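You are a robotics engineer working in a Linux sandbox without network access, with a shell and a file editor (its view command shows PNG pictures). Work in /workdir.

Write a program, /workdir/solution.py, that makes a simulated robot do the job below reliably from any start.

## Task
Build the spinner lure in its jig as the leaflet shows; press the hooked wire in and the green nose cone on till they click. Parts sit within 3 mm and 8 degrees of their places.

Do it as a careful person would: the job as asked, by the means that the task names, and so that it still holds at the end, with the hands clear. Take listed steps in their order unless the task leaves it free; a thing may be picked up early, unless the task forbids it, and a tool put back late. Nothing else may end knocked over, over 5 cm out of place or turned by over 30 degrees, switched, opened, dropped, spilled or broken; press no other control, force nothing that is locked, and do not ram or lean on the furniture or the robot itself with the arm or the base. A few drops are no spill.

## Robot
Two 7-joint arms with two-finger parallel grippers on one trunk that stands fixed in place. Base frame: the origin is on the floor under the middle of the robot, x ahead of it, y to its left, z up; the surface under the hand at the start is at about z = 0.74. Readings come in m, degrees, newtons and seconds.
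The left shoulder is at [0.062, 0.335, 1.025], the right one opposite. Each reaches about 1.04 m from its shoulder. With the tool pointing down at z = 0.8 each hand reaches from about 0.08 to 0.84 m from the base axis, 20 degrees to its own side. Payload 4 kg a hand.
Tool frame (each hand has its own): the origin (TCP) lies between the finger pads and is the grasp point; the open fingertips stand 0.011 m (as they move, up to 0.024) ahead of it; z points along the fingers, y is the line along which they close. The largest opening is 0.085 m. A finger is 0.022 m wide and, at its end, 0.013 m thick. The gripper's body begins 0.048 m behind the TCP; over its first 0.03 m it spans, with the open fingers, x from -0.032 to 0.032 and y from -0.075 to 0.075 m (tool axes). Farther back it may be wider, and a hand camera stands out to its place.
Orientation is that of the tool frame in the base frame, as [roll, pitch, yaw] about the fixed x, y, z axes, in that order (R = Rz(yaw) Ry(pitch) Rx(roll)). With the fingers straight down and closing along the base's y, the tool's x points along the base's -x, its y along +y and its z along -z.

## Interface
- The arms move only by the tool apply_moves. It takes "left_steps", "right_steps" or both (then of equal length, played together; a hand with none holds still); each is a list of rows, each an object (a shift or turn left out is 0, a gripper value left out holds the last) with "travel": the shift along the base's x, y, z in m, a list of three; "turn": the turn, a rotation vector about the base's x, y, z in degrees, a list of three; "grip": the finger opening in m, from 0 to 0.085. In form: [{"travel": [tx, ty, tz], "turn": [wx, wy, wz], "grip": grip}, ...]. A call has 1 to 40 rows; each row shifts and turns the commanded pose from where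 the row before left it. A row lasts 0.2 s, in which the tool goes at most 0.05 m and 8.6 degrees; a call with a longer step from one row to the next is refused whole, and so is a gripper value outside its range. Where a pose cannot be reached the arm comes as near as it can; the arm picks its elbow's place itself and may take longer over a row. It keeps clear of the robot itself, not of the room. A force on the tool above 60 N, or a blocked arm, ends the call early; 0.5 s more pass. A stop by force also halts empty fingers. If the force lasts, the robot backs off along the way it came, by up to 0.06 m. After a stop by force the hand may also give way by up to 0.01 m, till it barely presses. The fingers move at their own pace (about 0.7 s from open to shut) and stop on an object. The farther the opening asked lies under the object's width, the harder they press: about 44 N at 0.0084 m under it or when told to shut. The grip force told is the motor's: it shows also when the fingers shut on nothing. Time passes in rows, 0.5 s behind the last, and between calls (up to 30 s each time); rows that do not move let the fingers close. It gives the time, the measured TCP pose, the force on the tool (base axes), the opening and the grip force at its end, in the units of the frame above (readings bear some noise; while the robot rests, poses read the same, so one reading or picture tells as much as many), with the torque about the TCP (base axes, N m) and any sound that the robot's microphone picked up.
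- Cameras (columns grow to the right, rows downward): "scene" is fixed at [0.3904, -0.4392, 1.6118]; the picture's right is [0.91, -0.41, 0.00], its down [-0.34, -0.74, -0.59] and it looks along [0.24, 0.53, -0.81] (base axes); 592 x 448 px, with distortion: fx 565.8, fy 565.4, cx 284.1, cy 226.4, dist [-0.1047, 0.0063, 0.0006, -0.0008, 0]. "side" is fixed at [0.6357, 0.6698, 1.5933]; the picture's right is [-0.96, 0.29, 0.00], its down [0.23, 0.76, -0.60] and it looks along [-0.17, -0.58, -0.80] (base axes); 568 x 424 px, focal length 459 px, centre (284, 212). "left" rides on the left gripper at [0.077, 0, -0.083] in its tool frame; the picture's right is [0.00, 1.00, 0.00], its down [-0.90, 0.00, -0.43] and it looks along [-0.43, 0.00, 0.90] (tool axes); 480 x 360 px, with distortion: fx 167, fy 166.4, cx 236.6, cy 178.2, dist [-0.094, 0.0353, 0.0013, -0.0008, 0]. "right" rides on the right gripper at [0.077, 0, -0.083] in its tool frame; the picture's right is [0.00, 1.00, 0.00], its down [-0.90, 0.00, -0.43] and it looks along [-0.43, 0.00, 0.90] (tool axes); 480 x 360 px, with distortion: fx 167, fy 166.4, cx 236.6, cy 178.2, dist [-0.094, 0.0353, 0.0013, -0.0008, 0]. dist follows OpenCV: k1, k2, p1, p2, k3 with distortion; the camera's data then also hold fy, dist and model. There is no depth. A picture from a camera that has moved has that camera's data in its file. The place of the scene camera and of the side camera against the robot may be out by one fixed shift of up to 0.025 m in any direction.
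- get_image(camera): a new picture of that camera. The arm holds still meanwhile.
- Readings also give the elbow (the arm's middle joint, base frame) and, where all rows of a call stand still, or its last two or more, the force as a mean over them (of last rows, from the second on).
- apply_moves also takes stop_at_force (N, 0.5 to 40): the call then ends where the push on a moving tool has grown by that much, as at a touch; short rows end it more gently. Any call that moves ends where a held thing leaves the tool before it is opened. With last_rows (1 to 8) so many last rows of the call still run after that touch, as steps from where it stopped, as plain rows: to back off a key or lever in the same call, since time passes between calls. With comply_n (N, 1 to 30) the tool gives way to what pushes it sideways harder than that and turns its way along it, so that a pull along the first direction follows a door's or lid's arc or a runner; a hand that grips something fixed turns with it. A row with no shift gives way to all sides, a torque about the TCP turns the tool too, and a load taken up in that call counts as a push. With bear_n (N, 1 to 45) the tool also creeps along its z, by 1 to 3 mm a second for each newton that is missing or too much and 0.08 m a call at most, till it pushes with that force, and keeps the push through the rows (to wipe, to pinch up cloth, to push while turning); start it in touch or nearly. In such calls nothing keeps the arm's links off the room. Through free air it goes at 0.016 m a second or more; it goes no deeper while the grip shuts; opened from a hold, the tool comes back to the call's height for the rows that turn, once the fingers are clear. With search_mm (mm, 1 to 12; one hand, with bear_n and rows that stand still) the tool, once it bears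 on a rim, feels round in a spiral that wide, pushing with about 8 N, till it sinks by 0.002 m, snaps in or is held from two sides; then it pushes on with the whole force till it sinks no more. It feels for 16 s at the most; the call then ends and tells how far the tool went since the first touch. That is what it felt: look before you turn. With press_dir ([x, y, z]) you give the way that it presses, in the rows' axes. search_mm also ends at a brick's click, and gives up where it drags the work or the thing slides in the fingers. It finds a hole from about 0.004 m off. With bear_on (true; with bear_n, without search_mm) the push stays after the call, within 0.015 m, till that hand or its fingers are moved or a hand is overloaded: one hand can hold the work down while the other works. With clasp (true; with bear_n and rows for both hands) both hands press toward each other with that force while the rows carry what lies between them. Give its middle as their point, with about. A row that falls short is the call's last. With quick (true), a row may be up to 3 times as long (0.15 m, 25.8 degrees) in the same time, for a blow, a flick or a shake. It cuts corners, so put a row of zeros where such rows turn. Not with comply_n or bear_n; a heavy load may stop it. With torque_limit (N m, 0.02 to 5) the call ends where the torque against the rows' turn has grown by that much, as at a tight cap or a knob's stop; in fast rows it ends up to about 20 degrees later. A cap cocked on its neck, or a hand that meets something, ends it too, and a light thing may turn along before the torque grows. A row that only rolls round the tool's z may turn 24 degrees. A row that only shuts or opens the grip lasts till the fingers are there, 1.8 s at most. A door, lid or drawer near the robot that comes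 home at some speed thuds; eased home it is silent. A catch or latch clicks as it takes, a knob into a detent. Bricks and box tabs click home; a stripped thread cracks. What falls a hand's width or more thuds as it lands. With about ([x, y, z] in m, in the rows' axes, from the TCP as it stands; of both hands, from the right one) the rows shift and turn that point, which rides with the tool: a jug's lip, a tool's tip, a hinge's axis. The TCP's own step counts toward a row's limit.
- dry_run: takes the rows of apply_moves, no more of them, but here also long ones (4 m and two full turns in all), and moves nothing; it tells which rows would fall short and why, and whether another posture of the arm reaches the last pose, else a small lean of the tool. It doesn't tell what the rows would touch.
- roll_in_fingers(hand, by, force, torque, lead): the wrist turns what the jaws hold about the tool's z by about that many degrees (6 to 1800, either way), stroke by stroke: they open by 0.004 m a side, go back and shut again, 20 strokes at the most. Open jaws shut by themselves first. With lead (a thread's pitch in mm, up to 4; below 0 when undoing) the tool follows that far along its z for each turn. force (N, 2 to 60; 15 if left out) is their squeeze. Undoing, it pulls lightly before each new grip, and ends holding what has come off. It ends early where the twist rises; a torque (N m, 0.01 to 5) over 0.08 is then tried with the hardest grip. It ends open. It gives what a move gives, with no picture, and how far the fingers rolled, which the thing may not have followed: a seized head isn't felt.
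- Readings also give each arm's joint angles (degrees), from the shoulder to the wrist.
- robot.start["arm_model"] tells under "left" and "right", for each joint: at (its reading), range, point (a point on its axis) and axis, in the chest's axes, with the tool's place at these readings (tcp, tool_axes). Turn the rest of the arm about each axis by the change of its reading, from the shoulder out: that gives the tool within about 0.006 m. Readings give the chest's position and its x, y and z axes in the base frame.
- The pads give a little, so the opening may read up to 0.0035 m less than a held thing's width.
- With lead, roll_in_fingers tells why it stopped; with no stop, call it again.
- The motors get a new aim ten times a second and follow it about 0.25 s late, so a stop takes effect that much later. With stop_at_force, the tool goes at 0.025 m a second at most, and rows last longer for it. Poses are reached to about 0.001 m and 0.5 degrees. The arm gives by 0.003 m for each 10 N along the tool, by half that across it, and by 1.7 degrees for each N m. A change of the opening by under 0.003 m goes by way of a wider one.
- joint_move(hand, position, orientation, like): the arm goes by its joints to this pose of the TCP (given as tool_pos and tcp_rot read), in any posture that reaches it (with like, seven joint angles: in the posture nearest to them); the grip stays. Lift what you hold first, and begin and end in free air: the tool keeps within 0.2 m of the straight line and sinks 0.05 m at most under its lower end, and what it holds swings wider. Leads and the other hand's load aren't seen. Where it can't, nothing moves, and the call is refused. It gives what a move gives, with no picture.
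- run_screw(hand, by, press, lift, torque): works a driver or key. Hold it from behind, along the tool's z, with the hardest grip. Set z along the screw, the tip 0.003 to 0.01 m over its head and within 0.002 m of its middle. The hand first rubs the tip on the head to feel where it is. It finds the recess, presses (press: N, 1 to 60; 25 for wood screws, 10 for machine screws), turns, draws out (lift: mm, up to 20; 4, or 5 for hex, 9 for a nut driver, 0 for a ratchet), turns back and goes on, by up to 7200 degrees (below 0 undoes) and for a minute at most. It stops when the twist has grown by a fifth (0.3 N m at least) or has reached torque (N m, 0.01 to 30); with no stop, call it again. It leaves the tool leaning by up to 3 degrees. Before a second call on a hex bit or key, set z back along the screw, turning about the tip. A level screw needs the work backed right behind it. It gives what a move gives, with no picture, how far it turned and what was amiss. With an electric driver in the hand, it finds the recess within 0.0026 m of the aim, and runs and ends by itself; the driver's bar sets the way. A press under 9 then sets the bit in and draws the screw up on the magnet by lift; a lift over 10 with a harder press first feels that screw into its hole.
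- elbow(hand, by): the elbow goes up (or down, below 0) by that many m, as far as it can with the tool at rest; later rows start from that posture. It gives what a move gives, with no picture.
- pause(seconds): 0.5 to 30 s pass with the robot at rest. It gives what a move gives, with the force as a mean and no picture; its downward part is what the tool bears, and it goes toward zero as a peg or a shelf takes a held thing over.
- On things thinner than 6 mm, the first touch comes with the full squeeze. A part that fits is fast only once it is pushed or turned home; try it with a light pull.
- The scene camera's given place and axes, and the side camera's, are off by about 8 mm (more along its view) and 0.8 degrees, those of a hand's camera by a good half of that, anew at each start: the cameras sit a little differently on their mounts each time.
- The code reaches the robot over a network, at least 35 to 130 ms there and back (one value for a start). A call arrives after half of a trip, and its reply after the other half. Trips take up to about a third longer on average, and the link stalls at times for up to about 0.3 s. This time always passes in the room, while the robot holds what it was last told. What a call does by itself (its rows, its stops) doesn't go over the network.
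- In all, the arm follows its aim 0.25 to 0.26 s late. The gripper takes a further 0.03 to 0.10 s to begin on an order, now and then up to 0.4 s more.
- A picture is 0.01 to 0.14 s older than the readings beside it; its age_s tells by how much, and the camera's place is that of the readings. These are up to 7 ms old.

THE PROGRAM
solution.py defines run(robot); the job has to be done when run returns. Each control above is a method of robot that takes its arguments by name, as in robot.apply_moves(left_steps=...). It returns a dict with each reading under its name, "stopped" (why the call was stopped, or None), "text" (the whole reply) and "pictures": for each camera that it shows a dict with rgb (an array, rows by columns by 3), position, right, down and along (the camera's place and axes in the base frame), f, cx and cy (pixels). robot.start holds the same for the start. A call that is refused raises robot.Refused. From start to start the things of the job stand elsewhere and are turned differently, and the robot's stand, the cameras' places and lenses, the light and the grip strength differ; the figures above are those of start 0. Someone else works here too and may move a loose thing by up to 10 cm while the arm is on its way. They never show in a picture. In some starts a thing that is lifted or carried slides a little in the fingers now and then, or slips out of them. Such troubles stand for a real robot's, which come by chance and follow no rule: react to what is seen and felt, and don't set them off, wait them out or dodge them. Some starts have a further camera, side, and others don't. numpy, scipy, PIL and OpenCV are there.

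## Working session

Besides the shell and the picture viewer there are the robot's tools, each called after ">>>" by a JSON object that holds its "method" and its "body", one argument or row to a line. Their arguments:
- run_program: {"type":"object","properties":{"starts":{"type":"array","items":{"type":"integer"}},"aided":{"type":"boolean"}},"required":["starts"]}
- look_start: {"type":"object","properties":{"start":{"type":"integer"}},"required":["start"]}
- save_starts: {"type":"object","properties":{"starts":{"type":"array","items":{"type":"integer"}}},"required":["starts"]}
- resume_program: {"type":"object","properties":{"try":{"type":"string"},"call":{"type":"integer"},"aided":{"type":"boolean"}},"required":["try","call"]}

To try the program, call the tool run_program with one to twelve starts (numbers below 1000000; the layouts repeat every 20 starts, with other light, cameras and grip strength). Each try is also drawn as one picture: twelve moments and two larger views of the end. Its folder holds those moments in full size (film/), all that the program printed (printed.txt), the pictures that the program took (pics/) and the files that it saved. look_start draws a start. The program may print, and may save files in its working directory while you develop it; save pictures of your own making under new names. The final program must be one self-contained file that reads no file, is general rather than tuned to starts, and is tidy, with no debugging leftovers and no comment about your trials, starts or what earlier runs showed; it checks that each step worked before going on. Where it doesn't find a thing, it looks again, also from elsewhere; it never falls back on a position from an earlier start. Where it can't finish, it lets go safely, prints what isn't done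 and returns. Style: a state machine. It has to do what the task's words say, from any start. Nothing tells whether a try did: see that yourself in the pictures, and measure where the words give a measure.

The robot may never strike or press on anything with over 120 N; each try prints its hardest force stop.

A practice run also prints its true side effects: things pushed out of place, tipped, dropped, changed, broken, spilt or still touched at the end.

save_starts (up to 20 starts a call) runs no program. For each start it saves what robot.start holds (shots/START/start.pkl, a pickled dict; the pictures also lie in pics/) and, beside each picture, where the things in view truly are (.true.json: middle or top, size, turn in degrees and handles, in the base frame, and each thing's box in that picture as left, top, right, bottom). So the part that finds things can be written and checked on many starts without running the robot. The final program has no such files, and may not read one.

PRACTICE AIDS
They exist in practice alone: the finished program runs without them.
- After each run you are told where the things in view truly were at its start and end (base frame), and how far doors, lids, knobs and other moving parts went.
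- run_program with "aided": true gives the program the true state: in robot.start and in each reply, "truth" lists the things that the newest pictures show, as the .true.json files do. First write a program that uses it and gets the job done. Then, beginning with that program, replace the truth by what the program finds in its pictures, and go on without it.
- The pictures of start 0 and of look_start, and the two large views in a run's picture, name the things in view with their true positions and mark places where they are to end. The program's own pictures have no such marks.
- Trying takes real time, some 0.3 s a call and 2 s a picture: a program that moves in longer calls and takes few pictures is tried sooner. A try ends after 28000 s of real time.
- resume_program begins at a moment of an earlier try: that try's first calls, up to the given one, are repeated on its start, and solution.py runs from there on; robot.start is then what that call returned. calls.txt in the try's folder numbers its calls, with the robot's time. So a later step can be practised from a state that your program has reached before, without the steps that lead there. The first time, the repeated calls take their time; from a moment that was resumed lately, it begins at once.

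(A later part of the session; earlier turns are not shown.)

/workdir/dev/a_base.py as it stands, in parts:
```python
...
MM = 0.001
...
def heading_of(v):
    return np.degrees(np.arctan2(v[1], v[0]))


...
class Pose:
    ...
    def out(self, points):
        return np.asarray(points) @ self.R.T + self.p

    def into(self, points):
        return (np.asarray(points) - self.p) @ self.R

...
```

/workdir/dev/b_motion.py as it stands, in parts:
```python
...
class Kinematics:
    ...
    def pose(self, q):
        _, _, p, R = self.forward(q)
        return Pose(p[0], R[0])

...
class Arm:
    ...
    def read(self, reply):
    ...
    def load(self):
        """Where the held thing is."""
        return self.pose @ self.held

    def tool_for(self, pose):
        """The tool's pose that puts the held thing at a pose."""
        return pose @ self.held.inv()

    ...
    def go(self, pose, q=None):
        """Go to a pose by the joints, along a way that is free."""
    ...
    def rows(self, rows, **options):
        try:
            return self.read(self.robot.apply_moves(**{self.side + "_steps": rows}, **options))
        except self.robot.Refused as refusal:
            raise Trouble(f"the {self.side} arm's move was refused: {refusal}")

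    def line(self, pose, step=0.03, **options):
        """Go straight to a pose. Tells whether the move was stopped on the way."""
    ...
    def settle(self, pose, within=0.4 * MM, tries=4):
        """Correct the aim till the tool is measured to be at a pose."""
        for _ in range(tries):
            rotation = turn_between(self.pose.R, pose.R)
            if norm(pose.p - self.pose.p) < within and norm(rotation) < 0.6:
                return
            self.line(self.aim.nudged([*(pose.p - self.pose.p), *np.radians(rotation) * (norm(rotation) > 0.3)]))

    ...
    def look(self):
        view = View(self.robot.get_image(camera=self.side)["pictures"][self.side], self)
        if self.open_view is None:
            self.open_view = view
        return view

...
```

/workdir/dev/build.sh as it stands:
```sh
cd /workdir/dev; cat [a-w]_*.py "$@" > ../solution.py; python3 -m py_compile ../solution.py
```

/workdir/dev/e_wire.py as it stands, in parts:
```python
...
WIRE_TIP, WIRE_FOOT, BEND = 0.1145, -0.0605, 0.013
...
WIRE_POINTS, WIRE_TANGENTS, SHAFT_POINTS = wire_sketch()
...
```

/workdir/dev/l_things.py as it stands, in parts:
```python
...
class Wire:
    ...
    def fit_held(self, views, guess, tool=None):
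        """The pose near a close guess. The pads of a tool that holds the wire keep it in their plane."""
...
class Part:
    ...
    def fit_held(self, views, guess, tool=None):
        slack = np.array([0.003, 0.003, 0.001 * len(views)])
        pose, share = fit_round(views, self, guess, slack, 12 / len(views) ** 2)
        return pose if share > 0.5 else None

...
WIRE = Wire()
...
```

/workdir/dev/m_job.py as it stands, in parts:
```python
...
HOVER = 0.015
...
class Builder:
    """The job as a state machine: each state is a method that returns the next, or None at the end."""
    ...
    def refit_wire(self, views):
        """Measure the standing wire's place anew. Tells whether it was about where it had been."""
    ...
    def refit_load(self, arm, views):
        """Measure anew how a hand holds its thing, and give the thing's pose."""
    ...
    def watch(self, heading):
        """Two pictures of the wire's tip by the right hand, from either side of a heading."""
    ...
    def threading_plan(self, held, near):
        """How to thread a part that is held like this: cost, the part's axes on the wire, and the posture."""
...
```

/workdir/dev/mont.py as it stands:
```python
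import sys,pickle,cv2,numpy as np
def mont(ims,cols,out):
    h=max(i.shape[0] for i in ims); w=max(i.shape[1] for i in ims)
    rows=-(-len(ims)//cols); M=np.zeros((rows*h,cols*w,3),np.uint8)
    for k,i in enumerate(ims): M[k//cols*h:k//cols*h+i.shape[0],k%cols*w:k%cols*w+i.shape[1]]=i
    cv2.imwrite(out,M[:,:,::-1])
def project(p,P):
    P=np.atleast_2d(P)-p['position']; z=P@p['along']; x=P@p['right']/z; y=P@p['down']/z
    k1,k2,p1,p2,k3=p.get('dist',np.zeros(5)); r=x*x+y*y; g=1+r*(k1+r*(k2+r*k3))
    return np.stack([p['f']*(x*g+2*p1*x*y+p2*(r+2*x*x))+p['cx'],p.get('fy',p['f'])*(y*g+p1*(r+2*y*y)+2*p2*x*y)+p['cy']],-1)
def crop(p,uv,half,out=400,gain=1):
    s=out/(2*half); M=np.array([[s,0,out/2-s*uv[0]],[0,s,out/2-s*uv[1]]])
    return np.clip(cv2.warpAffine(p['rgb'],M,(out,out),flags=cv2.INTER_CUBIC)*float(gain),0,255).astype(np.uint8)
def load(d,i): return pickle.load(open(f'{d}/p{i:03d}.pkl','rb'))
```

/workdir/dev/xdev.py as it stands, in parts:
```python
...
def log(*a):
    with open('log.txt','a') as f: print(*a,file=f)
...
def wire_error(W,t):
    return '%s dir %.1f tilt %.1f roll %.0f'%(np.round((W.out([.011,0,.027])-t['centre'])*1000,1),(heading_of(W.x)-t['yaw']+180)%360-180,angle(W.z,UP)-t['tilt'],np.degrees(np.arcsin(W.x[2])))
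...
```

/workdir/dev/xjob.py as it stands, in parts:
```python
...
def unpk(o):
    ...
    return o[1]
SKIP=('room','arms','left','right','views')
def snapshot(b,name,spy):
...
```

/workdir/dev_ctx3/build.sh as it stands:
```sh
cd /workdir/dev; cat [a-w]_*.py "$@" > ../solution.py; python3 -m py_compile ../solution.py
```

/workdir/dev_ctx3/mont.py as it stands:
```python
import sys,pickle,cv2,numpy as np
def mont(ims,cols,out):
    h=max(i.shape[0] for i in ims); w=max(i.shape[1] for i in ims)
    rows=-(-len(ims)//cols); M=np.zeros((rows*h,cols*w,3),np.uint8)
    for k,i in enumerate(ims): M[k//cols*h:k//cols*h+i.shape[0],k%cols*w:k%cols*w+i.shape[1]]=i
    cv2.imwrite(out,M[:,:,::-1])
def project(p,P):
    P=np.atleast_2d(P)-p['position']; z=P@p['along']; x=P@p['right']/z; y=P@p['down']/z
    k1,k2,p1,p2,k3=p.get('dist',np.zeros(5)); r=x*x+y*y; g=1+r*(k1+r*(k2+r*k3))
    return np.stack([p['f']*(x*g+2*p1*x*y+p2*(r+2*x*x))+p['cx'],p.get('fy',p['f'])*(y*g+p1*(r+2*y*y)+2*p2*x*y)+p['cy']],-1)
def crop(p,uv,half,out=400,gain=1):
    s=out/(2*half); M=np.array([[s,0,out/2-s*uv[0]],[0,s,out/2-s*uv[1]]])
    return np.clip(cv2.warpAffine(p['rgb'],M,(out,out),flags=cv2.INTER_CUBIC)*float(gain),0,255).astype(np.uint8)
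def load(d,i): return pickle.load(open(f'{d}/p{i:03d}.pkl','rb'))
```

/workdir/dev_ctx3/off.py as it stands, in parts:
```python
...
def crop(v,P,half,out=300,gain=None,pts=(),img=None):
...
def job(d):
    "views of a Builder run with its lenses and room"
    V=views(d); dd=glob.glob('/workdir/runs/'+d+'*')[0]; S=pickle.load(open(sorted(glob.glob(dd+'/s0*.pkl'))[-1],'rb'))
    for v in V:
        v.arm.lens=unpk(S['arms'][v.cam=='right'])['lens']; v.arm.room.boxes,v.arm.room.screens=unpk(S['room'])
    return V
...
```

```bash
cd /workdir; cat > dev/odd.sh <<'EOF'
# prints the unusual lines of logs
for d in "$@"; do echo "== $d"; awk '/^[a-z]/{st=$0; shown=0; if($0~/^(search|set_aside|straighten|tamp|give_up|END|Trace)/){print; shown=1}; next} /!!| stop |no view|REFUSED|None$|Error/{if(!shown){print st; shown=1}; print}' $d/log.txt | sed 's/ cpu[0-9]*//; s/{.*//' | cut -c1-${W:-130}; done
EOF
cd runs; sh ../dev/odd.sh 017_start2[1-6]
```

```text
== 017_start21
calibrate_hands:hooked wire c7 p4 t18
    no view left [0.33  0.135 0.749] [-25 -37 -13]
hand_over:hooked wire c49 p15 t126
    r stop  short 27.4 F [-0.3  0.2 -1.2] load None 
  !! the right hand met something on its way to the wire
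hand_over:hooked wire c91 p21 t212
    r stop  short 31.6 F [-0.4  0.2  0. ] load None 
  !! the right hand met something on its way to the wire
hand_over:hooked wire c132 p27 t294
    r stop  short 30.7 F [-0.5 -0.7  0.6] load None 
  !! the right hand met something on its way to the wire
insert:hooked wire c187 p35 t399
    no view left [ 0.358 -0.163  0.818] [-130. -142. -118.]
thread:orange skirt c230 p41 t505
    l stop  short 5.1 F [0.1 0.8 0.4] load [ 360.8 -151.4  941.6] 
thread:red bead c329 p62 t648
    l stop  short 4.8 F [0.2 0.1 1.6] load [ 360.9 -152.8  936.2] 
search:yellow bead c419 p81 t770
thread:nose cone c490 p97 t876
    no view right [ 0.36  -0.152  0.93 ] [33. 45. 57.]
== 017_start22
insert:hooked wire c64 p18 t148
    REFUSED joint_move left it found no way there; nothing moved
thread:orange skirt c117 p25 t249
    l stop  short 3.1 F [-0.5  0.4 -0.3] load [ 409.8 -251.5  940.6] 
    l stop  short 6.6 F [-0.1  0.8  0.2] load [ 410.8 -252.3  943.2] 
    l stop  short 7.3 F [-0.1  0.   0.2] load [ 411.2 -254.4  944.7] 
    l stop  short 5.0 F [0.8 0.3 0.5] load [ 410.8 -250.8  941.8] 
    l stop  short 5.1 F [-0.2 -0.7  0.8] load [ 410.7 -251.3  941.8] 
thread:brass body c227 p49 t378
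    l stop  short 4.1 F [-0.5  1.9 -1.2] load [ 410.2 -252.3  942.7] 
search:red bead c271 p59 t434
thread:red bead c296 p66 t490
    l stop  short 5.4 F [-0.2  0.1  0.1] load [ 410.3 -252.7  937. ] 
    l stop  short 4.5 F [-1.4 -0.1  0.6] load [ 410.7 -252.6  936.8] 
    l stop  short 5.6 F [0.4 1.6 0.1] load [ 410.5 -254.   937.9] 
slide_down:red bead c355 p78 t553
    l stop  short 16.8 F [-0.9 -1.  -0.7] load [ 409.9 -251.4  903.5] 
thread:propeller c381 p84 t588
    l stop  short 3.6 F [-0.8  0.   0. ] load [ 410.5 -252.7  935.4] 
search:yellow bead c417 p92 t631
thread:yellow bead c451 p101 t691
    l stop  short 3.1 F [-0.3  1.3 -0.3] load [ 409.9 -252.2  934.2] 
thread:nose cone c513 p113 t794
    l stop  short 5.0 F [0.4 0.8 0.5] load [ 410.5 -252.8  939.8] 
== 017_start23
pick:hooked wire c33 p14 t82
  !! the hooked wire is not to be seen in the left hand
thread:orange skirt c151 p29 t288
    l stop  short 4.3 F [ 0.5  0.2 -0.5] load [ 509.5 -252.6  941.7] 
slide_down:red bead c269 p53 t443
    l stop  short 32.0 F [-1.2  0.5  0.7] load [ 510.6 -252.   918.7] 
thread:propeller c297 p59 t481
    no view right [ 0.51  -0.252  0.931] [32. 44. 56.]
slide_down:propeller c313 p61 t501
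    l stop  short 28.5 F [0.2 0.7 0.3] load [ 510.7 -251.9  930.3] 
    l stop  short 28.6 F [ 0.  -0.7  0.2] load [ 510.9 -251.7  930.1] 
    l stop  short 28.6 F [ 0.4  0.  -0.3] load [ 510.9 -251.9  930.1] 
    l stop  short 28.5 F [0.1 0.5 0.6] load [ 511.  -251.9  930.1] 
thread:yellow bead c343 p67 t542
    l stop  short 3.8 F [-0.6  0.3  0.1] load [ 509.9 -252.   934.7] 
== 017_start24
pick:hooked wire c33 p14 t77
    l stop  short 1.7 F [-1.3  0.5  0.9] load None 
  !! the left hand has no proper hold of the hooked wire
pick:hooked wire c56 p17 t120
  !! the hooked wire is not to be seen in the left hand
hand_over:hooked wire c98 p23 t196
    REFUSED joint_move left it found no way there; nothing moved
insert:hooked wire c118 p25 t238
    no view left [ 0.411 -0.167  0.818] [-131. -143. -119.]
thread:orange skirt c165 p31 t349
    l stop  short 4.5 F [-1.2  0.3  0.6] load [ 410.4 -152.8  941.5] 
    l stop  short 4.8 F [-0.1  0.6 -0.4] load [ 410.1 -152.3  941.3] 
    l stop  short 5.6 F [ 0.7  0.3 -0.9] load [ 411.3 -154.2  942.8] 
slide_down:orange skirt c223 p43 t419
    l stop  short 5.0 F [-0.1 -1.9 -0.7] load [ 410.4 -150.9  844.2] 
slide_down:red bead c305 p61 t544
    l stop  short 44.0 F [ 0.8 -1.6  0.7] load [ 410.3 -152.4  931. ] 
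    l stop  short 44.0 F [-0.9 -0.5 -0.3] load [ 410.3 -152.4  931. ] 
    l stop  short 43.9 F [-0.3 -0.7  0.4] load [ 410.4 -152.5  930.9] 
    l stop  short 43.7 F [-0.8  0.   0.8] load [ 410.5 -152.3  930.7] 
search:propeller c321 p65 t564
thread:yellow bead c388 p81 t681
    l stop  short 4.6 F [-0.5  1.   0.4] load [ 411.1 -152.7  936. ] 
    l stop  short 4.9 F [-0.2 -0.5 -0.1] load [ 409.8 -152.6  935.1] 
    l stop  short 5.7 F [-0.6  0.3  0.4] load [ 410.8 -154.2  936.8] 
thread:nose cone c475 p99 t797
    l stop  short 5.5 F [-0.1  1.  -0.1] load [ 410.7 -152.4  939.4] 
== 017_start26
hand_over:hooked wire c48 p16 t106
    REFUSED joint_move left it found no way there; nothing moved
slide_down:orange skirt c142 p28 t279
    l stop  short 68.1 F [-0.7 -0.7 -1.6] load [ 510.1 -200.7  906.1] 
pick:red bead c204 p41 t370
  !! the red bead no longer lies where it was seen
search:red bead c217 p44 t394
thread:red bead c246 p51 t440
    l stop  short 5.4 F [0.1 0.6 0.7] load [ 508.6 -202.5  936.8] 
thread:propeller c305 p63 t520
    l stop  short 3.7 F [ 0.4  0.5 -0.1] load [ 509.6 -203.4  935.9] 
straighten:propeller c342 p71 t568
straighten:propeller c362 p74 t588
straighten:propeller c382 p77 t608
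thread:yellow bead c423 p84 t662
    l stop  short 5.3 F [ 0.2 -0.6  0. ] load [ 510.1 -202.4  935.8] 
thread:nose cone c479 p96 t737
    l stop  short 2.3 F [ 0.1  0.8 -0.1] load [ 509.8 -202.3  938.3] 
    l stop  short 6.7 F [-0.1  0.9  0.2] load [ 510.1 -203.2  940.7] 
    l stop  short 6.2 F [0.3 0.7 1. ] load [ 508.7 -202.9  941.1] 
```

```bash
cd /workdir/runs; for d in 017_start2[0-6]; do echo "== $d"; awk '/^thread/{split($1,a,":"); printf "\n%s:", substr(a[2],1,4); on=1; next} /^[a-z]/{on=0} on&&/shaft/{match($0,/\[[^]]*\]/); split(substr($0,RSTART+1,RLENGTH-2),s," ")} on&&/load\(/{match($0,/\[[^]]*\]/); split(substr($0,RSTART+1,RLENGTH-2),l," "); printf " S%s,%s L%s,%s", s[1],s[2],l[1],l[2]} on&&/ stop /{printf " X;"}' $d/log.txt | cut -c1-260; echo; done
```

```text
== 017_start20

oran: S0.7,-0.1 L-0.6,0.2 X; S0.6,0.1 L0.4,1.1
bras: S0.7,-0. L0.7,1.
red: S0.6,0.2 L-0.2,0.4
prop:
prop: S0.7,0.3 L-0.5,1.3 X; S0.6,0.3 L-0.2,1. X; S0.6,-0.7 L-0.3,-0.8 X; S0.7,0.1 L0.2,1.6
yell: S0.5,0.1 L-0.3,0.3 X; S0.7,-0.4 L-0.3,0.2 X; S0.6,0.2 L0.1,0.5 X; S0.8,-0.7 L0.1,-0.3 X; S0.5,0.6 L-0.2,0.5 X; S0.5,-0.2 L-0.1,0.2 X;
yell: S0.6,0.2 L-0.2,0.5 X; S0.6,0. L-0.5,1. X; S0.7,0.2 L0.7,0.6 X; S0.4,0.5 L-0.5,0.2
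nose:

== 017_start21

oran: S0.3,0.5 L-0.2,-0.3 X; S0.2,0.5 L0.2,-0.7
bras: S0.3,0.4 L0.1,-0.4
red: S0.6,-0. L-0.4,-0.2 X; S0.6,0.1 L0.2,-0.1
prop: S0.6,0.3 L0.,-1.1
yell: S0.6,-0.4 L-0.5,0.6
nose: S0.5,-0.5 L-0.3,0.6

== 017_start22

oran: S0.4,-0. L-0.5,1. X; S0.6,-0.3 L-0.3,-0.2 X; S0.5,-0.3 L-0.5,-0.5 X; S0.6,-0. L-0.3,-0.3 X; S0.5,0. L-0.4,-0.3 X; S0.6,-0.2 L-0.7,0.4
bras: S0.4,-0.5 L-0.4,0.1 X; S0.7,-0.1 L0.8,0.6
red: S0.7,-0.2 L-0.5,0.2 X; S0.5,-0.4 L0.1,-0.1 X; S0.4,-0.2 L-1.3,0.3 X; S0.3,0.4 L-1.4,0.3
prop: S0.5,-0.5 L-0.4,-0.4 X; S0.4,-0.1 L0.5,0.6
yell: S0.3,-0.3 L0.2,0.9 X; S0.6,-0.2 L0.,0.8
nose: S0.4,-0.4 L0.2,-0.1 X; S0.4,-0.5 L-0.2,0.5

== 017_start23

oran: S-0.2,0.3 L0.3,0. X; S-0.2,0.8 L0.1,0.5
bras: S-0.1,0.5 L-0.1,0.4
red: S-0.3,0.4 L0.3,0.8
prop: S-0.2,0.5 L0.4,0.2
yell: S-0.3,0. L-0.7,0.2 X; S-0.5,0.7 L-0.3,1.
nose: S-0.5,0.4 L0.2,0.1

== 017_start24

oran: S0.8,0.2 L1.,0.7 X; S0.8,-0.3 L0.3,0.7 X; S0.8,-0.5 L0.9,0. X; S1.2,-0.2 L0.6,0.5
bras: S0.9,0. L0.7,0.5
red: S0.8,0.1 L1.,0.3
prop: S0.7,0.4 L0.,1.1
yell: S0.8,-0.5 L1.,0.3 X; S0.9,-0.7 L0.4,0.5 X; S0.5,-0.8 L0.5,0.1 X; S0.5,-0.8 L0.1,0.5
nose: S0.6,-0.7 L0.5,0.3 X; S0.8,-0.9 L0.6,1.

== 017_start26

oran: S-0.4,0.6 L0.5,0.7
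bras: S-0.5,-0.4 L-0.,0.5
red: S-0.6,0.2 L0.1,0.5 X; S-0.3,0.6 L0.1,0.2
prop: S-0.2,-0.9 L0.8,0.7 X; S-0.6,-0.2 L1.,1.4
yell: S-0.2,-0.2 L0.2,0.7 X; S-0.1,0.2 L0.7,0.7
nose: S-0.6,-1. L0.3,0.6 X; S-0.3,0.4 L0.4,0.7 X; S-0.9,-0.6 L1.1,-0.1 X; S-0.7,-0.4 L-0.,0.4
```

```bash
cd /workdir/dev; cat > e9.py <<'EOF'
RESUME=('017_start22',296)
def thread(self):
    part, left = self.thing, self.left
    _, turned, q = self.threading_plan(left.held, left.q)
    def over_tip(height, aside=(0, 0)):
        return left.tool_for(self.wire @ Pose([*aside, WIRE_TIP + height + part.half], turned))
    left.go(over_tip(2 * HOVER), q); left.settle(over_tip(HOVER))
    views = self.watch(heading_of(left.pose.z) + 180); self.refit_wire(views); self.refit_load(left, views + [left.look()])
    for aside,bear,wide in (((1.5,0),3,3),((-1.5,0),3,3),((0,1.5),5,3),((0,-1.5),5,3),((2,2),2,4),((-2,-2),8,4),((0,0),2,2)):
        left.settle(over_tip(0.002, np.array(aside)*MM), 0.3 * MM); t0=left.reply['time']; w0=_time.time(); p0=left.load.p
        r=left.rows([{}],bear_n=bear,search_mm=wide,press_dir=[0,0,-1]); left.aim=left.pose
        log(aside,bear,wide,'dt %.1f wall %.1f'%(r['time']-t0,_time.time()-w0),'load',np.round(self.wire.into(left.load.p)*1000,1),'F',left.force,r['stopped'],r.get('heard'))
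        log('    ',r['text'][:420].replace('\n',' | '))
        left.line(Pose([*left.pose.p[:2],over_tip(HOVER).p[2]],left.pose.R),.004); left.settle(over_tip(HOVER))
        self.refit_load(left,[self.right.look(),left.look()]); T=left.robot.truth; log('    ',T['lure jig']['centre'],T['lure jig']['yaw'],T['hooked wire']['centre'])
    return None
Builder.thread=thread
EOF
sh build.sh xdev.py xjob.py e9.py
```

```text
(no output)
```

>>> {"method": "resume_program", "body": {
  "try": "017_start22",
  "call": 296,
  "aided": true
}}

```text
start 22: the program crashed; ended at 490 s after 1 calls; force stops 0; side effects: none; picture: runs/018_start22/film.png
truly, at the start (base frame, m): lure skirt middle [0.405, 0.281, 0.753], turned -21.0 degrees; brass lure body middle [0.463, 0.193, 0.763], turned 112.0 degrees; red bead middle [0.523, 0.246, 0.747], turned -123.0 degrees; lure propeller middle [0.482, 0.122, 0.756], turned 89.0 degrees; yellow bead middle [0.586, -0.055, 0.746], turned 74.0 degrees; hooked wire middle [0.385, 0.015, 0.752], turned -145.0 degrees; nose cone middle [0.271, 0.119, 0.763], turned -86.0 degrees; lure jig middle [0.41, -0.265, 0.766], turned -90.0 degrees; lure parts board middle [0.374, 0.059, 0.761], turned -90.0 degrees; lure leaflet middle [0.715, -0.009, 0.873], turned -88.0 degrees
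truly, at the end (base frame, m): lure skirt middle [0.41, -0.252, 0.837], turned 11.0 degrees; brass lure body middle [0.41, -0.252, 0.864], turned 172.0 degrees; red bead middle [0.523, 0.246, 0.747], turned -123.0 degrees; lure propeller middle [0.482, 0.122, 0.756], turned 89.0 degrees; yellow bead middle [0.586, -0.055, 0.746], turned 74.0 degrees; hooked wire middle [0.41, -0.263, 0.843], turned -90.0 degrees; nose cone middle [0.271, 0.119, 0.763], turned -86.0 degrees; blue beaded hook middle [0.413, -0.576, 0.756], turned -96.0 degrees; yellow beaded hook middle [0.327, -0.558, 0.756], turned -82.0 degrees; red beaded hook middle [0.509, -0.562, 0.756], turned -76.0 degrees; yellow rig braid middle [0.341, -0.663, 0.75]; blue rig braid middle [0.421, -0.678, 0.75]; lure parts board middle [0.374, 0.059, 0.761], turned -90.0 degrees; rig parts board middle [0.42, -0.675, 0.747], turned -90.0 degrees; lure leaflet middle [0.715, -0.009, 0.873], turned -88.0 degrees; red rig braid middle [0.508, -0.669, 0.75]
Traceback (most recent call last):
  File "solution.py", line 2381, in run
    try: b.run()
         ~~~~~^^
  File "solution.py", line 1679, in run
    state = state()
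  File "solution.py", line 2337, in g
    spy.tag=name+':'+(self.thing.name if self.todo else ''); snapshot(self,name,spy)
                                                             ~~~~~~~~^^^^^^^^^^^^^^^
  File "solution.py", line 2320, in snapshot
    pickle.dump(S,open('s%04d.pkl'%spy.calls,'wb'))
    ~~~~~~~~~~~^^^^^^^^^^^^^^^^^^^^^^^^^^^^^^^^^^^^
_pickle.PicklingError: Can't pickle <class '<run_path>.Builder'>: import of module '<run_path>' failed
```

```bash
cut -c1-460 /workdir/runs/018_start22/log.txt
```

```text
Traceback (most recent call last):
  File "solution.py", line 2381, in run
    try: b.run()
         ~~~~~^^
  File "solution.py", line 1679, in run
    state = state()
  File "solution.py", line 2337, in g
    spy.tag=name+':'+(self.thing.name if self.todo else ''); snapshot(self,name,spy)
                                                             ~~~~~~~~^^^^^^^^^^^^^^^
  File "solution.py", line 2320, in snapshot
    pickle.dump(S,open('s%04d.pkl'%spy.calls,'wb'))
    ~~~~~~~~~~~^^^^^^^^^^^^^^^^^^^^^^^^^^^^^^^^^^^^
_pickle.PicklingError: Can't pickle <class '<run_path>.Builder'>: import of module '<run_path>' failed
```

```bash
cd /workdir/dev; sed -i "s/^SKIP=('room',/SKIP=('find_workplace','room',/" xjob.py; sh build.sh xdev.py xjob.py e9.py
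```

```text
(no output)
```

>>> {"method": "resume_program", "body": {
  "try": "017_start22",
  "call": 296,
  "aided": true
}}

```text
start 22: the program ran to its end; ended at 802 s after 161 calls; force stops 0; side effects: lure red is still touched; picture: runs/019_start22/film.png
truly, at the start (base frame, m): lure skirt middle [0.405, 0.281, 0.753], turned -21.0 degrees; brass lure body middle [0.463, 0.193, 0.763], turned 112.0 degrees; red bead middle [0.523, 0.246, 0.747], turned -123.0 degrees; lure propeller middle [0.482, 0.122, 0.756], turned 89.0 degrees; yellow bead middle [0.586, -0.055, 0.746], turned 74.0 degrees; hooked wire middle [0.385, 0.015, 0.752], turned -145.0 degrees; nose cone middle [0.271, 0.119, 0.763], turned -86.0 degrees; lure jig middle [0.41, -0.265, 0.766], turned -90.0 degrees; lure parts board middle [0.374, 0.059, 0.761], turned -90.0 degrees; lure leaflet middle [0.715, -0.009, 0.873], turned -88.0 degrees
truly, at the end (base frame, m): lure skirt middle [0.41, -0.251, 0.837], turned 11.0 degrees; brass lure body middle [0.41, -0.252, 0.864], turned 172.0 degrees; red bead middle [0.411, -0.252, 0.952], turned -138.0 degrees; lure propeller middle [0.482, 0.122, 0.756], turned 89.0 degrees; yellow bead middle [0.586, -0.055, 0.746], turned 74.0 degrees; hooked wire middle [0.41, -0.263, 0.843], turned -90.0 degrees; nose cone middle [0.271, 0.119, 0.763], turned -86.0 degrees; lure jig middle [0.41, -0.265, 0.766], turned -90.0 degrees; yellow beaded hook middle [0.327, -0.558, 0.756], turned -82.0 degrees; red beaded hook middle [0.509, -0.562, 0.756], turned -76.0 degrees; yellow rig braid middle [0.341, -0.663, 0.75]; rig parts board middle [0.42, -0.675, 0.747], turned -90.0 degrees; lure parts board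 middle [0.374, 0.059, 0.761], turned -90.0 degrees; red rig braid middle [0.508, -0.669, 0.75]; lure leaflet middle [0.715, -0.009, 0.873], turned -88.0 degrees; yellow lead weight middle [0.346, -0.747, 0.757], turned -104.0 degrees
Setback: the right hand has no view of the wire.
```

```bash
cut -c1-460 /workdir/runs/019_start22/log.txt
```

```text
thread:red bead c297 p0 t490 cpu1
    no view right [ 0.411 -0.252  0.931] [128. 116. 140.]
    no view right [ 0.411 -0.252  0.931] [52. 64. 76.]
  !! the right hand has no view of the wire
recover:red bead c304 p0 t498 cpu1
check:red bead c307 p0 t506 cpu1
  seated None None
  shaft 2 [0.5 0.1 0. ] dir 0.5 tilt 0.0 roll -0
  seated None None
locate:red bead c315 p4 t518 cpu2
  at [-112.2 -498.3  205.9] tilt 0/0 search
search:red bead c320 p6 t531 cpu3
  places(3) red  None
  places(5) red  [0.1 0.6 1.7] tilt 0/0 | prop [-0.   0.   1.3] yaw 0 tilt 6/0 | yell None | nose [-0.1  0.6  1.2] tilt 0/0 yaw 86
locate:red bead c340 p14 t570 cpu16
  at [-62.9 -16.4   1.7] tilt 0/0 search
search:red bead c345 p16 t589 cpu19
  places(3) red  [0.1 0.5 1.4] tilt 0/0
locate:red bead c352 p19 t611 cpu20
  at [-0.4  0.9  0.5] tilt 0/0 pick
pick:red bead c358 p21 t620 cpu22
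  grasp cost 0.0 open 34/18 head -75 tilt 38 [-6.9  0.  19.5]
  gap 17.5 [-0.2 -0.3  0.4]
  load(1) [ 0.6  0.8 -0.9] tilt 0/0 moved [-0.1 -0.5  0.2] [-0.  0.  0.] gap 17.5
thread:red bead c370 p23 t651 cpu25
  shaft 2 [ 0.4 -0.1  0. ] dir 0.4 tilt 0.0 roll -0
  load(3) [ 0.   0.1 -0. ] tilt 0/0 moved [ 0.8  1.1 -0. ] [ 0. -0.  0.] gap 17.5
(1.5, 0) 3 3 dt 9.4 wall 19.3 load [ 0.3 -0.8 69.8] F [-0.7  0.5  4.6] None None
     time: 676.7 | left_tool_pos: [0.4104, -0.2454, 0.9052] | left_tcp_rot: [179.5, -37.2, -90.4] | left_wrist_force: [-0.7, 0.5, 4.6] | left_mean force: [-0.31, 0.32, 0.81] | left_wrist_torque: [-0.01, -0.01, -0.01] | left_finger_gap: 0.0175 | left_grasp_force: 21.9 | left_joint angles: [31.4, 44.6, -28.0, 85.6, -12.9, 25.8, 53.5] | left_elbow: [0.3124, 0.1846, 1.3285] | right_tool_pos: [0.3899, -0.3313, 0.9094] | right_tcp_rot: [-179.9, -73.
  load(2) [-0.4 -0.2  0.8] tilt 0/0 moved [-0.  -0.3 -0.1] [ 0. -0.  0.] gap 17.5
     [0.41, -0.265, 0.766] -90.0 [0.41, -0.263, 0.843]
(-1.5, 0) 3 3 dt 10.6 wall 14.5 load [-0.5  0.1 69.6] F [-0.3  0.8  5.4] None None
     time: 696.0 | left_tool_pos: [0.4108, -0.2441, 0.9047] | left_tcp_rot: [179.9, -38.7, -90.2] | left_wrist_force: [-0.3, 0.8, 5.4] | left_mean force: [0.02, -0.39, 0.91] | left_wrist_torque: [0.02, -0.01, 0.03] | left_finger_gap: 0.0175 | left_grasp_force: 22.0 | left_joint angles: [29.6, 44.8, -30.2, 87.6, -12.8, 22.8, 54.3] | left_elbow: [0.3232, 0.191, 1.3299] | right_tool_pos: [0.3899, -0.3313, 0.9094] | right_tcp_rot: [-179.9, -73.5, 
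  load(2) [-0.1  0.3  0.6] tilt 0/0 moved [ 0.  -0.1 -0.2] [ 0. -0.  0.] gap 17.5
     [0.41, -0.265, 0.766] -90.0 [0.41, -0.263, 0.843]
(0, 1.5) 5 3 dt 8.4 wall 11.6 load [-0.3  0.2 70. ] F [-0.7 -0.1 -0.2] stopped in row 1 (left hand): it sank and bears again, or is held from two sides; the commanded pose is now the measured one None
     time: 714.6 | left_tool_pos: [0.4109, -0.2445, 0.9049] | left_tcp_rot: [179.8, -38.5, -90.1] | left_wrist_force: [-0.7, -0.1, -0.2] | left_mean force: [-0.76, 0.01, 2.24] | left_wrist_torque: [-0.03, 0.0, 0.01] | left_finger_gap: 0.0175 | left_grasp_force: 21.2 | left_joint angles: [29.4, 44.9, -30.6, 87.2, -11.7, 23.2, 53.2] | left_elbow: [0.318, 0.1896, 1.3265] | right_tool_pos: [0.3899, -0.3313, 0.9094] | right_tcp_rot: [-179.8, -73.5,
  load(2) [-0.9 -0.   0.3] tilt 0/0 moved [0.1 0.6 0. ] [-0.  0.  0.] gap 17.5
     [0.41, -0.265, 0.766] -90.0 [0.41, -0.263, 0.843]
(0, -1.5) 5 3 dt 15.9 wall 22.7 load [-0.2 -0.5 69.8] F [-0.3  0.2  1.8] stopped in row 1 (left hand): it sank and bears again, or is held from two sides; the commanded pose is now the measured one None
     time: 740.8 | left_tool_pos: [0.411, -0.2446, 0.9047] | left_tcp_rot: [179.6, -38.2, -91.1] | left_wrist_force: [-0.3, 0.2, 1.8] | left_mean force: [-0.13, -0.35, 3.49] | left_wrist_torque: [0.0, 0.0, 0.01] | left_finger_gap: 0.0175 | left_grasp_force: 22.0 | left_joint angles: [28.8, 45.5, -31.6, 86.3, -9.9, 24.5, 52.8] | left_elbow: [0.3257, 0.1918, 1.3244] | right_tool_pos: [0.3899, -0.3314, 0.9094] | right_tcp_rot: [-179.9, -73.5, 76.
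  load(2) [-0.5 -0.2  0.8] tilt 0/0 moved [-0.4 -0.6 -0. ] [-0. -0.  0.] gap 17.5
     [0.41, -0.265, 0.766] -90.0 [0.41, -0.263, 0.843]
(2, 2) 2 4 dt 13.5 wall 19.0 load [ 7.2  6.3 81.1] F [ 0.1 -0.4  0.3] None None
     time: 764.7 | left_tool_pos: [0.4169, -0.2523, 0.9162] | left_tcp_rot: [-179.7, -38.1, -90.4] | left_wrist_force: [0.1, -0.4, 0.3] | left_mean force: [0.55, -0.41, 1.09] | left_wrist_torque: [-0.01, 0.0, 0.02] | left_finger_gap: 0.0175 | left_grasp_force: 21.9 | left_joint angles: [30.3, 44.8, -30.4, 84.3, -8.8, 25.7, 50.0] | left_elbow: [0.3144, 0.1873, 1.325] | right_tool_pos: [0.39, -0.3314, 0.9093] | right_tcp_rot: [-179.8, -73.5, 76.
  load(2) [-0.8 -0.2  0.3] tilt 0/0 moved [ 0.5  0.4 -0.1] [-0.  0.  0.] gap 17.5
     [0.41, -0.265, 0.766] -90.0 [0.41, -0.263, 0.843]
(-2, -2) 8 4 dt 5.3 wall 7.9 load [-0.6 -0.9 70. ] F [0.1 0.  1.4] stopped in row 1 (left hand): it sank and bears again, or is held from two sides; the commanded pose is now the measured one None
     time: 777.4 | left_tool_pos: [0.4099, -0.2439, 0.9046] | left_tcp_rot: [-179.5, -39.0, -90.4] | left_wrist_force: [0.1, 0.0, 1.4] | left_mean force: [0.5, -0.42, 1.72] | left_wrist_torque: [-0.03, 0.0, 0.02] | left_finger_gap: 0.0175 | left_grasp_force: 21.6 | left_joint angles: [28.4, 45.2, -32.5, 88.2, -8.7, 21.6, 51.1] | left_elbow: [0.3232, 0.1939, 1.3256] | right_tool_pos: [0.3899, -0.3314, 0.9093] | right_tcp_rot: [-179.8, -73.5, 76
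  load(2) [-0.3 -0.2  0.9] tilt 0/1 moved [-0.1 -0.   0.1] [-0. -0.  0.] gap 17.5
     [0.41, -0.265, 0.766] -90.0 [0.41, -0.263, 0.843]
(0, 0) 2 2 dt 9.2 wall 13.3 load [-0.4 -0.1 75.9] F [-0.7 -0.7  0.9] None None
     time: 795.2 | left_tool_pos: [0.4109, -0.2444, 0.9108] | left_tcp_rot: [179.9, -38.1, -90.1] | left_wrist_force: [-0.7, -0.7, 0.9] | left_mean force: [-0.33, 0.01, 0.15] | left_wrist_torque: [0.01, -0.03, 0.01] | left_finger_gap: 0.0175 | left_grasp_force: 21.9 | left_joint angles: [29.0, 44.7, -31.8, 86.6, -7.9, 24.1, 49.5] | left_elbow: [0.3166, 0.1945, 1.3269] | right_tool_pos: [0.3899, -0.3314, 0.9093] | right_tcp_rot: [-179.8, -73.5,
  load(2) [-0.6 -0.8  0.8] tilt 0/1 moved [ 0.4  0.3 -0.2] [ 0.  0. -0.] gap 17.5
     [0.41, -0.265, 0.766] -90.0 [0.41, -0.263, 0.843]
END t802 calls 457 pics 40 {'joint_move': (46, 127), 'apply_moves': (74, 199), 'get_image': (40, 26)}
```

```bash
cd /workdir/runs; sh ../dev/odd.sh 017_start20 | grep -v " stop " | head -50; grep -A14 "^pick:nose" 017_start20/log.txt | cut -c1-150 | head -34
```

```text
== 017_start20
search:orange skirt c104 p23 t227
thread:orange skirt c128 p30 t268
thread:brass body c181 p42 t351
    REFUSED joint_move left it found no way there; nothing moved
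    REFUSED joint_move left it found no way there; nothing moved
thread:propeller c272 p60 t487
    no view right [ 0.511 -0.102  0.93 ] [218. 206. 230.]
    no view right [ 0.511 -0.102  0.93 ] [142. 154. 166.]
  !! the right hand has no view of the wire
recover:propeller c277 p60 t501
thread:propeller c308 p64 t566
thread:yellow bead c393 p82 t673
  !! the yellow bead does not go onto the wire
recover:yellow bead c481 p100 t780
thread:yellow bead c509 p104 t832
thread:nose cone c594 p122 t947
  !! the left arm was stopped: stopped (left hand): the held thing left the tool; the commanded pose is now the measured one
search:nose cone c605 p124 t972
set_aside:nose cone c622 p130 t1004
set_aside:nose cone c654 p135 t1067
set_aside:nose cone c684 p140 t1128
set_aside:nose cone c717 p145 t1191
set_aside:nose cone c752 p150 t1256
set_aside:nose cone c788 p155 t1323
set_aside:nose cone c819 p160 t1378
set_aside:nose cone c848 p165 t1422
set_aside:nose cone c875 p170 t1465
search:nose cone c904 p174 t1520
set_aside:nose cone c920 p180 t1551
give_up:nose cone c940 p182 t1589
pick:nose cone c581 p120 t923 cpu74
  grasp cost 0.0 open 31/15 head 23 tilt 38 [-5.1  0.  17.1]
  gap 14.7 [ 0.5 -1.2  1.2]
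  load(1) [-0.2 -0.7 -1.3] tilt 0/0 yaw -0 moved [-0.3  0.3 -0.1] [ 1. -0. -1.] gap 14.7
thread:nose cone c594 p122 t947 cpu76
  !! the left arm was stopped: stopped (left hand): the held thing left the tool; the commanded pose is now the measured one
recover:nose cone c596 p122 t952 cpu76
locate:nose cone c600 p122 t961 cpu76
  at [-87.9 -45.5 159.1] tilt 12/90 yaw 50 search
search:nose cone c605 p124 t972 cpu77
  places(3) nose [2.2 1.2 0.9] tilt 73/90 yaw 55
locate:nose cone c611 p127 t988 cpu78
  at [2.7 1.1 0.3] tilt 87/90 yaw 12 pick
pick:nose cone c622 p130 t1004 cpu80
set_aside:nose cone c622 p130 t1004 cpu80
  grasp cost 0.5 open 31/15 head -165 tilt 0 [ 0.   0.  16.8]
  gap 14.2 [-0.2 -0.7  1.2]
  load(1) [ 3.4  1.5 -0.9] tilt 88/91 yaw 3 moved [-0.3 -0.   0.4] [0. 0. 0.] gap 14.2
locate:nose cone c643 p132 t1051 cpu82
  at [-2.4 -2.4  1.2] tilt 81/90 yaw 34 pick
pick:nose cone c654 p135 t1067 cpu84
set_aside:nose cone c654 p135 t1067 cpu84
  grasp cost 0.7 open 31/15 head 45 tilt 0 [ 0.   0.  17.6]
  gap 14.3 [ 0.6 -0.8  0.1]
  load(1) [-2.3 -2.1  0.7] tilt 81/91 yaw 35 moved [-0.4  0.2 -0.4] [-0.  0. -0.] gap 14.3
    l stop  short 2.0 F [ 0.   0.1 -0.2] load [459.9 134.8 763.5] 
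locate:nose cone c676 p137 t1112 cpu86
  at [-2.8 -1.4 -0.4] tilt 90/90 yaw -0 pick
pick:nose cone c684 p140 t1128 cpu88
set_aside:nose cone c684 p140 t1128 cpu88
  grasp cost 1.0 open 32/16 head 30 tilt 0 [ 0.   0.  18.2]
  gap 14.9 [ 0.4 -0.5 -0.6]
  load(1) [-1.   0.4  3.2] tilt 90/91 yaw -8 moved [-1.1 -0.7 -4.1] [-0. -0. -0.] gap 14.9
    l stop  short 4.3 F [-0.1 -0.1  1. ] load [460.4 134.9 766. ] 
```

```bash
cd /workdir/runs; for s in 21 23 24; do grep -E "^(pick|hand_over|insert):hooked|grasp|load|!!|gap" 017_start$s/log.txt | awk '/^insert/{exit} {print}' | cut -c1-130 | head -18; done; cd ../dev; python3 - <<'EOF'
exec(open('off.py').read())
ims=[]
for d,cs in (('017_start21',[49]),('017_start22',None)):
    V=job(d); W=[v for v in V if v.tag.startswith('hand_over')][:2]
    S=[s for s in (pickle.load(open(f,'rb')) for f in sorted(glob.glob('/workdir/runs/%s/s0*.pkl'%d))) if s['state']=='hand_over'][0]
    held=unpk(S['arms'][0])['held']; P=W[0].tool@held
    F=WIRE.fit_held(W,P,W[0].tool); print(wire_error(F,W[-1].truth['hooked wire']),W[-1].truth['hooked wire'])
    ims+=[crop(v,P.out([0,0,.04]),.1,400,pts=[F.out(WIRE_POINTS[::2])]) for v in W]
mont(ims,4,'/workdir/v/a.png')
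EOF
```

```text
pick:hooked wire c31 p13 t94 cpu25
  grasp cost 0.1 open 28/12 head 170 tilt 0 [-5.   0.  18.9]
  gap 11.6 [-0.1  0.2 -0.4]
  load(1) [ 0.1 -0.3  1.2] dir 0.5 tilt -0.5 roll -12 moved [-0.9  0.1 -0.3] [ 0.  1. -1.] gap 11.6
hand_over:hooked wire c49 p15 t126 cpu28
  load(2) [ 1.1 -3.7 -3.5] dir 1.5 tilt 7.8 roll -10 moved [1.5 0.5 2.2] [-0. -9.  0.] gap 11.6
    r stop  short 27.4 F [-0.3  0.2 -1.2] load None 
  !! the right hand met something on its way to the wire
pick:hooked wire c79 p19 t198 cpu30
  grasp cost 0.9 open 19/3 head -160 tilt 0 [22.   0.  21.6]
  gap 2.7 [0.1 0.3 0.1]
  load(1) [1.9 1.  1.3] dir -0.4 tilt -1.3 roll -8 moved [-1.7  0.2 -0.8] [-0.  1.  0.] gap 2.7
hand_over:hooked wire c91 p21 t212 cpu32
  load(2) [ 0.5  0.2 -5.7] dir 4.0 tilt 5.0 roll -7 moved [-0.8 -0.   1.7] [-0. -7.  0.] gap 2.7
    r stop  short 31.6 F [-0.4  0.2  0. ] load None 
  !! the right hand met something on its way to the wire
pick:hooked wire c121 p25 t279 cpu34
  grasp cost 1.6 open 19/3 head -160 tilt 0 [22.  -0.  22.6]
pick:hooked wire c33 p14 t82 cpu24
  grasp cost 0.7 open 19/3 head -91 tilt 0 [-21.9  -0.   15.5]
  gap 2.8 [0.2 1.  0.1]
  !! the hooked wire is not to be seen in the left hand
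pick:hooked wire c59 p18 t134 cpu26
  grasp cost 0.0 open 28/12 head 20 tilt 0 [ 0.   0.  18.7]
  gap 11.7 [0.8 0.2 0.3]
  load(1) [1.2 0.1 0. ] dir 0.3 tilt -1.0 roll -18 moved [ 1.  -0.   0.3] [ 0.  0. -0.] gap 11.7
hand_over:hooked wire c74 p20 t157 cpu28
  load(2) [-0.   0.7 -2.1] dir -5.5 tilt 0.5 roll -10 moved [-2.8 -0.2  0.6] [-0. -2.  0.] gap 11.7
  gap 2.6 [-0.8 -0.6  0.2]
pick:hooked wire c33 p14 t77 cpu26
  grasp cost 2.1 open 14/3 head -26 tilt 0 [59.6 -0.  26.5]
    l stop  short 1.7 F [-1.3  0.5  0.9] load None 
  !! the left hand has no proper hold of the hooked wire
pick:hooked wire c56 p17 t120 cpu29
  grasp cost 2.7 open 19/3 head -31 tilt 0 [-21.8   0.   18.8]
  gap 2.7 [-0.1  0.5 -0.2]
  !! the hooked wire is not to be seen in the left hand
pick:hooked wire c85 p21 t174 cpu32
  grasp cost 0.1 open 28/12 head 101 tilt 0 [ 0.   0.  18.5]
  gap 11.6 [0.2 0.3 0. ]
  load(1) [ 0.3 -0.5  0.2] dir 0.4 tilt 1.2 roll -19 moved [-0.6 -0.1 -0.3] [-0. -0.  0.] gap 11.6
hand_over:hooked wire c98 p23 t196 cpu34
  load(2) [-0.9  0.3 -1.8] dir -3.8 tilt 0.3 roll -16 moved [-1.3  0.5  1.6] [ 0.  1. -1.] gap 11.6
  gap 2.5 [ 0.4  0.3 -0.1]
[ 1.  -3.5 -3.9] dir 1.6 tilt 8.0 roll -11 {'name': 'hooked wire', 'centre': [0.378, -0.09, 0.89], 'size': [0.034, 0.012, 0.175], 'yaw': 18.0, 'tilt': 56, 'foot_top_z': [0.833, 0.947]}
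[-0.1 -2.1  1.8] dir -0.3 tilt 0.6 roll -10 {'name': 'hooked wire', 'centre': [0.427, -0.2, 0.889], 'size': [0.034, 0.012, 0.175], 'yaw': -6.0, 'tilt': 55, 'foot_top_z': [0.832, 0.947]}
```

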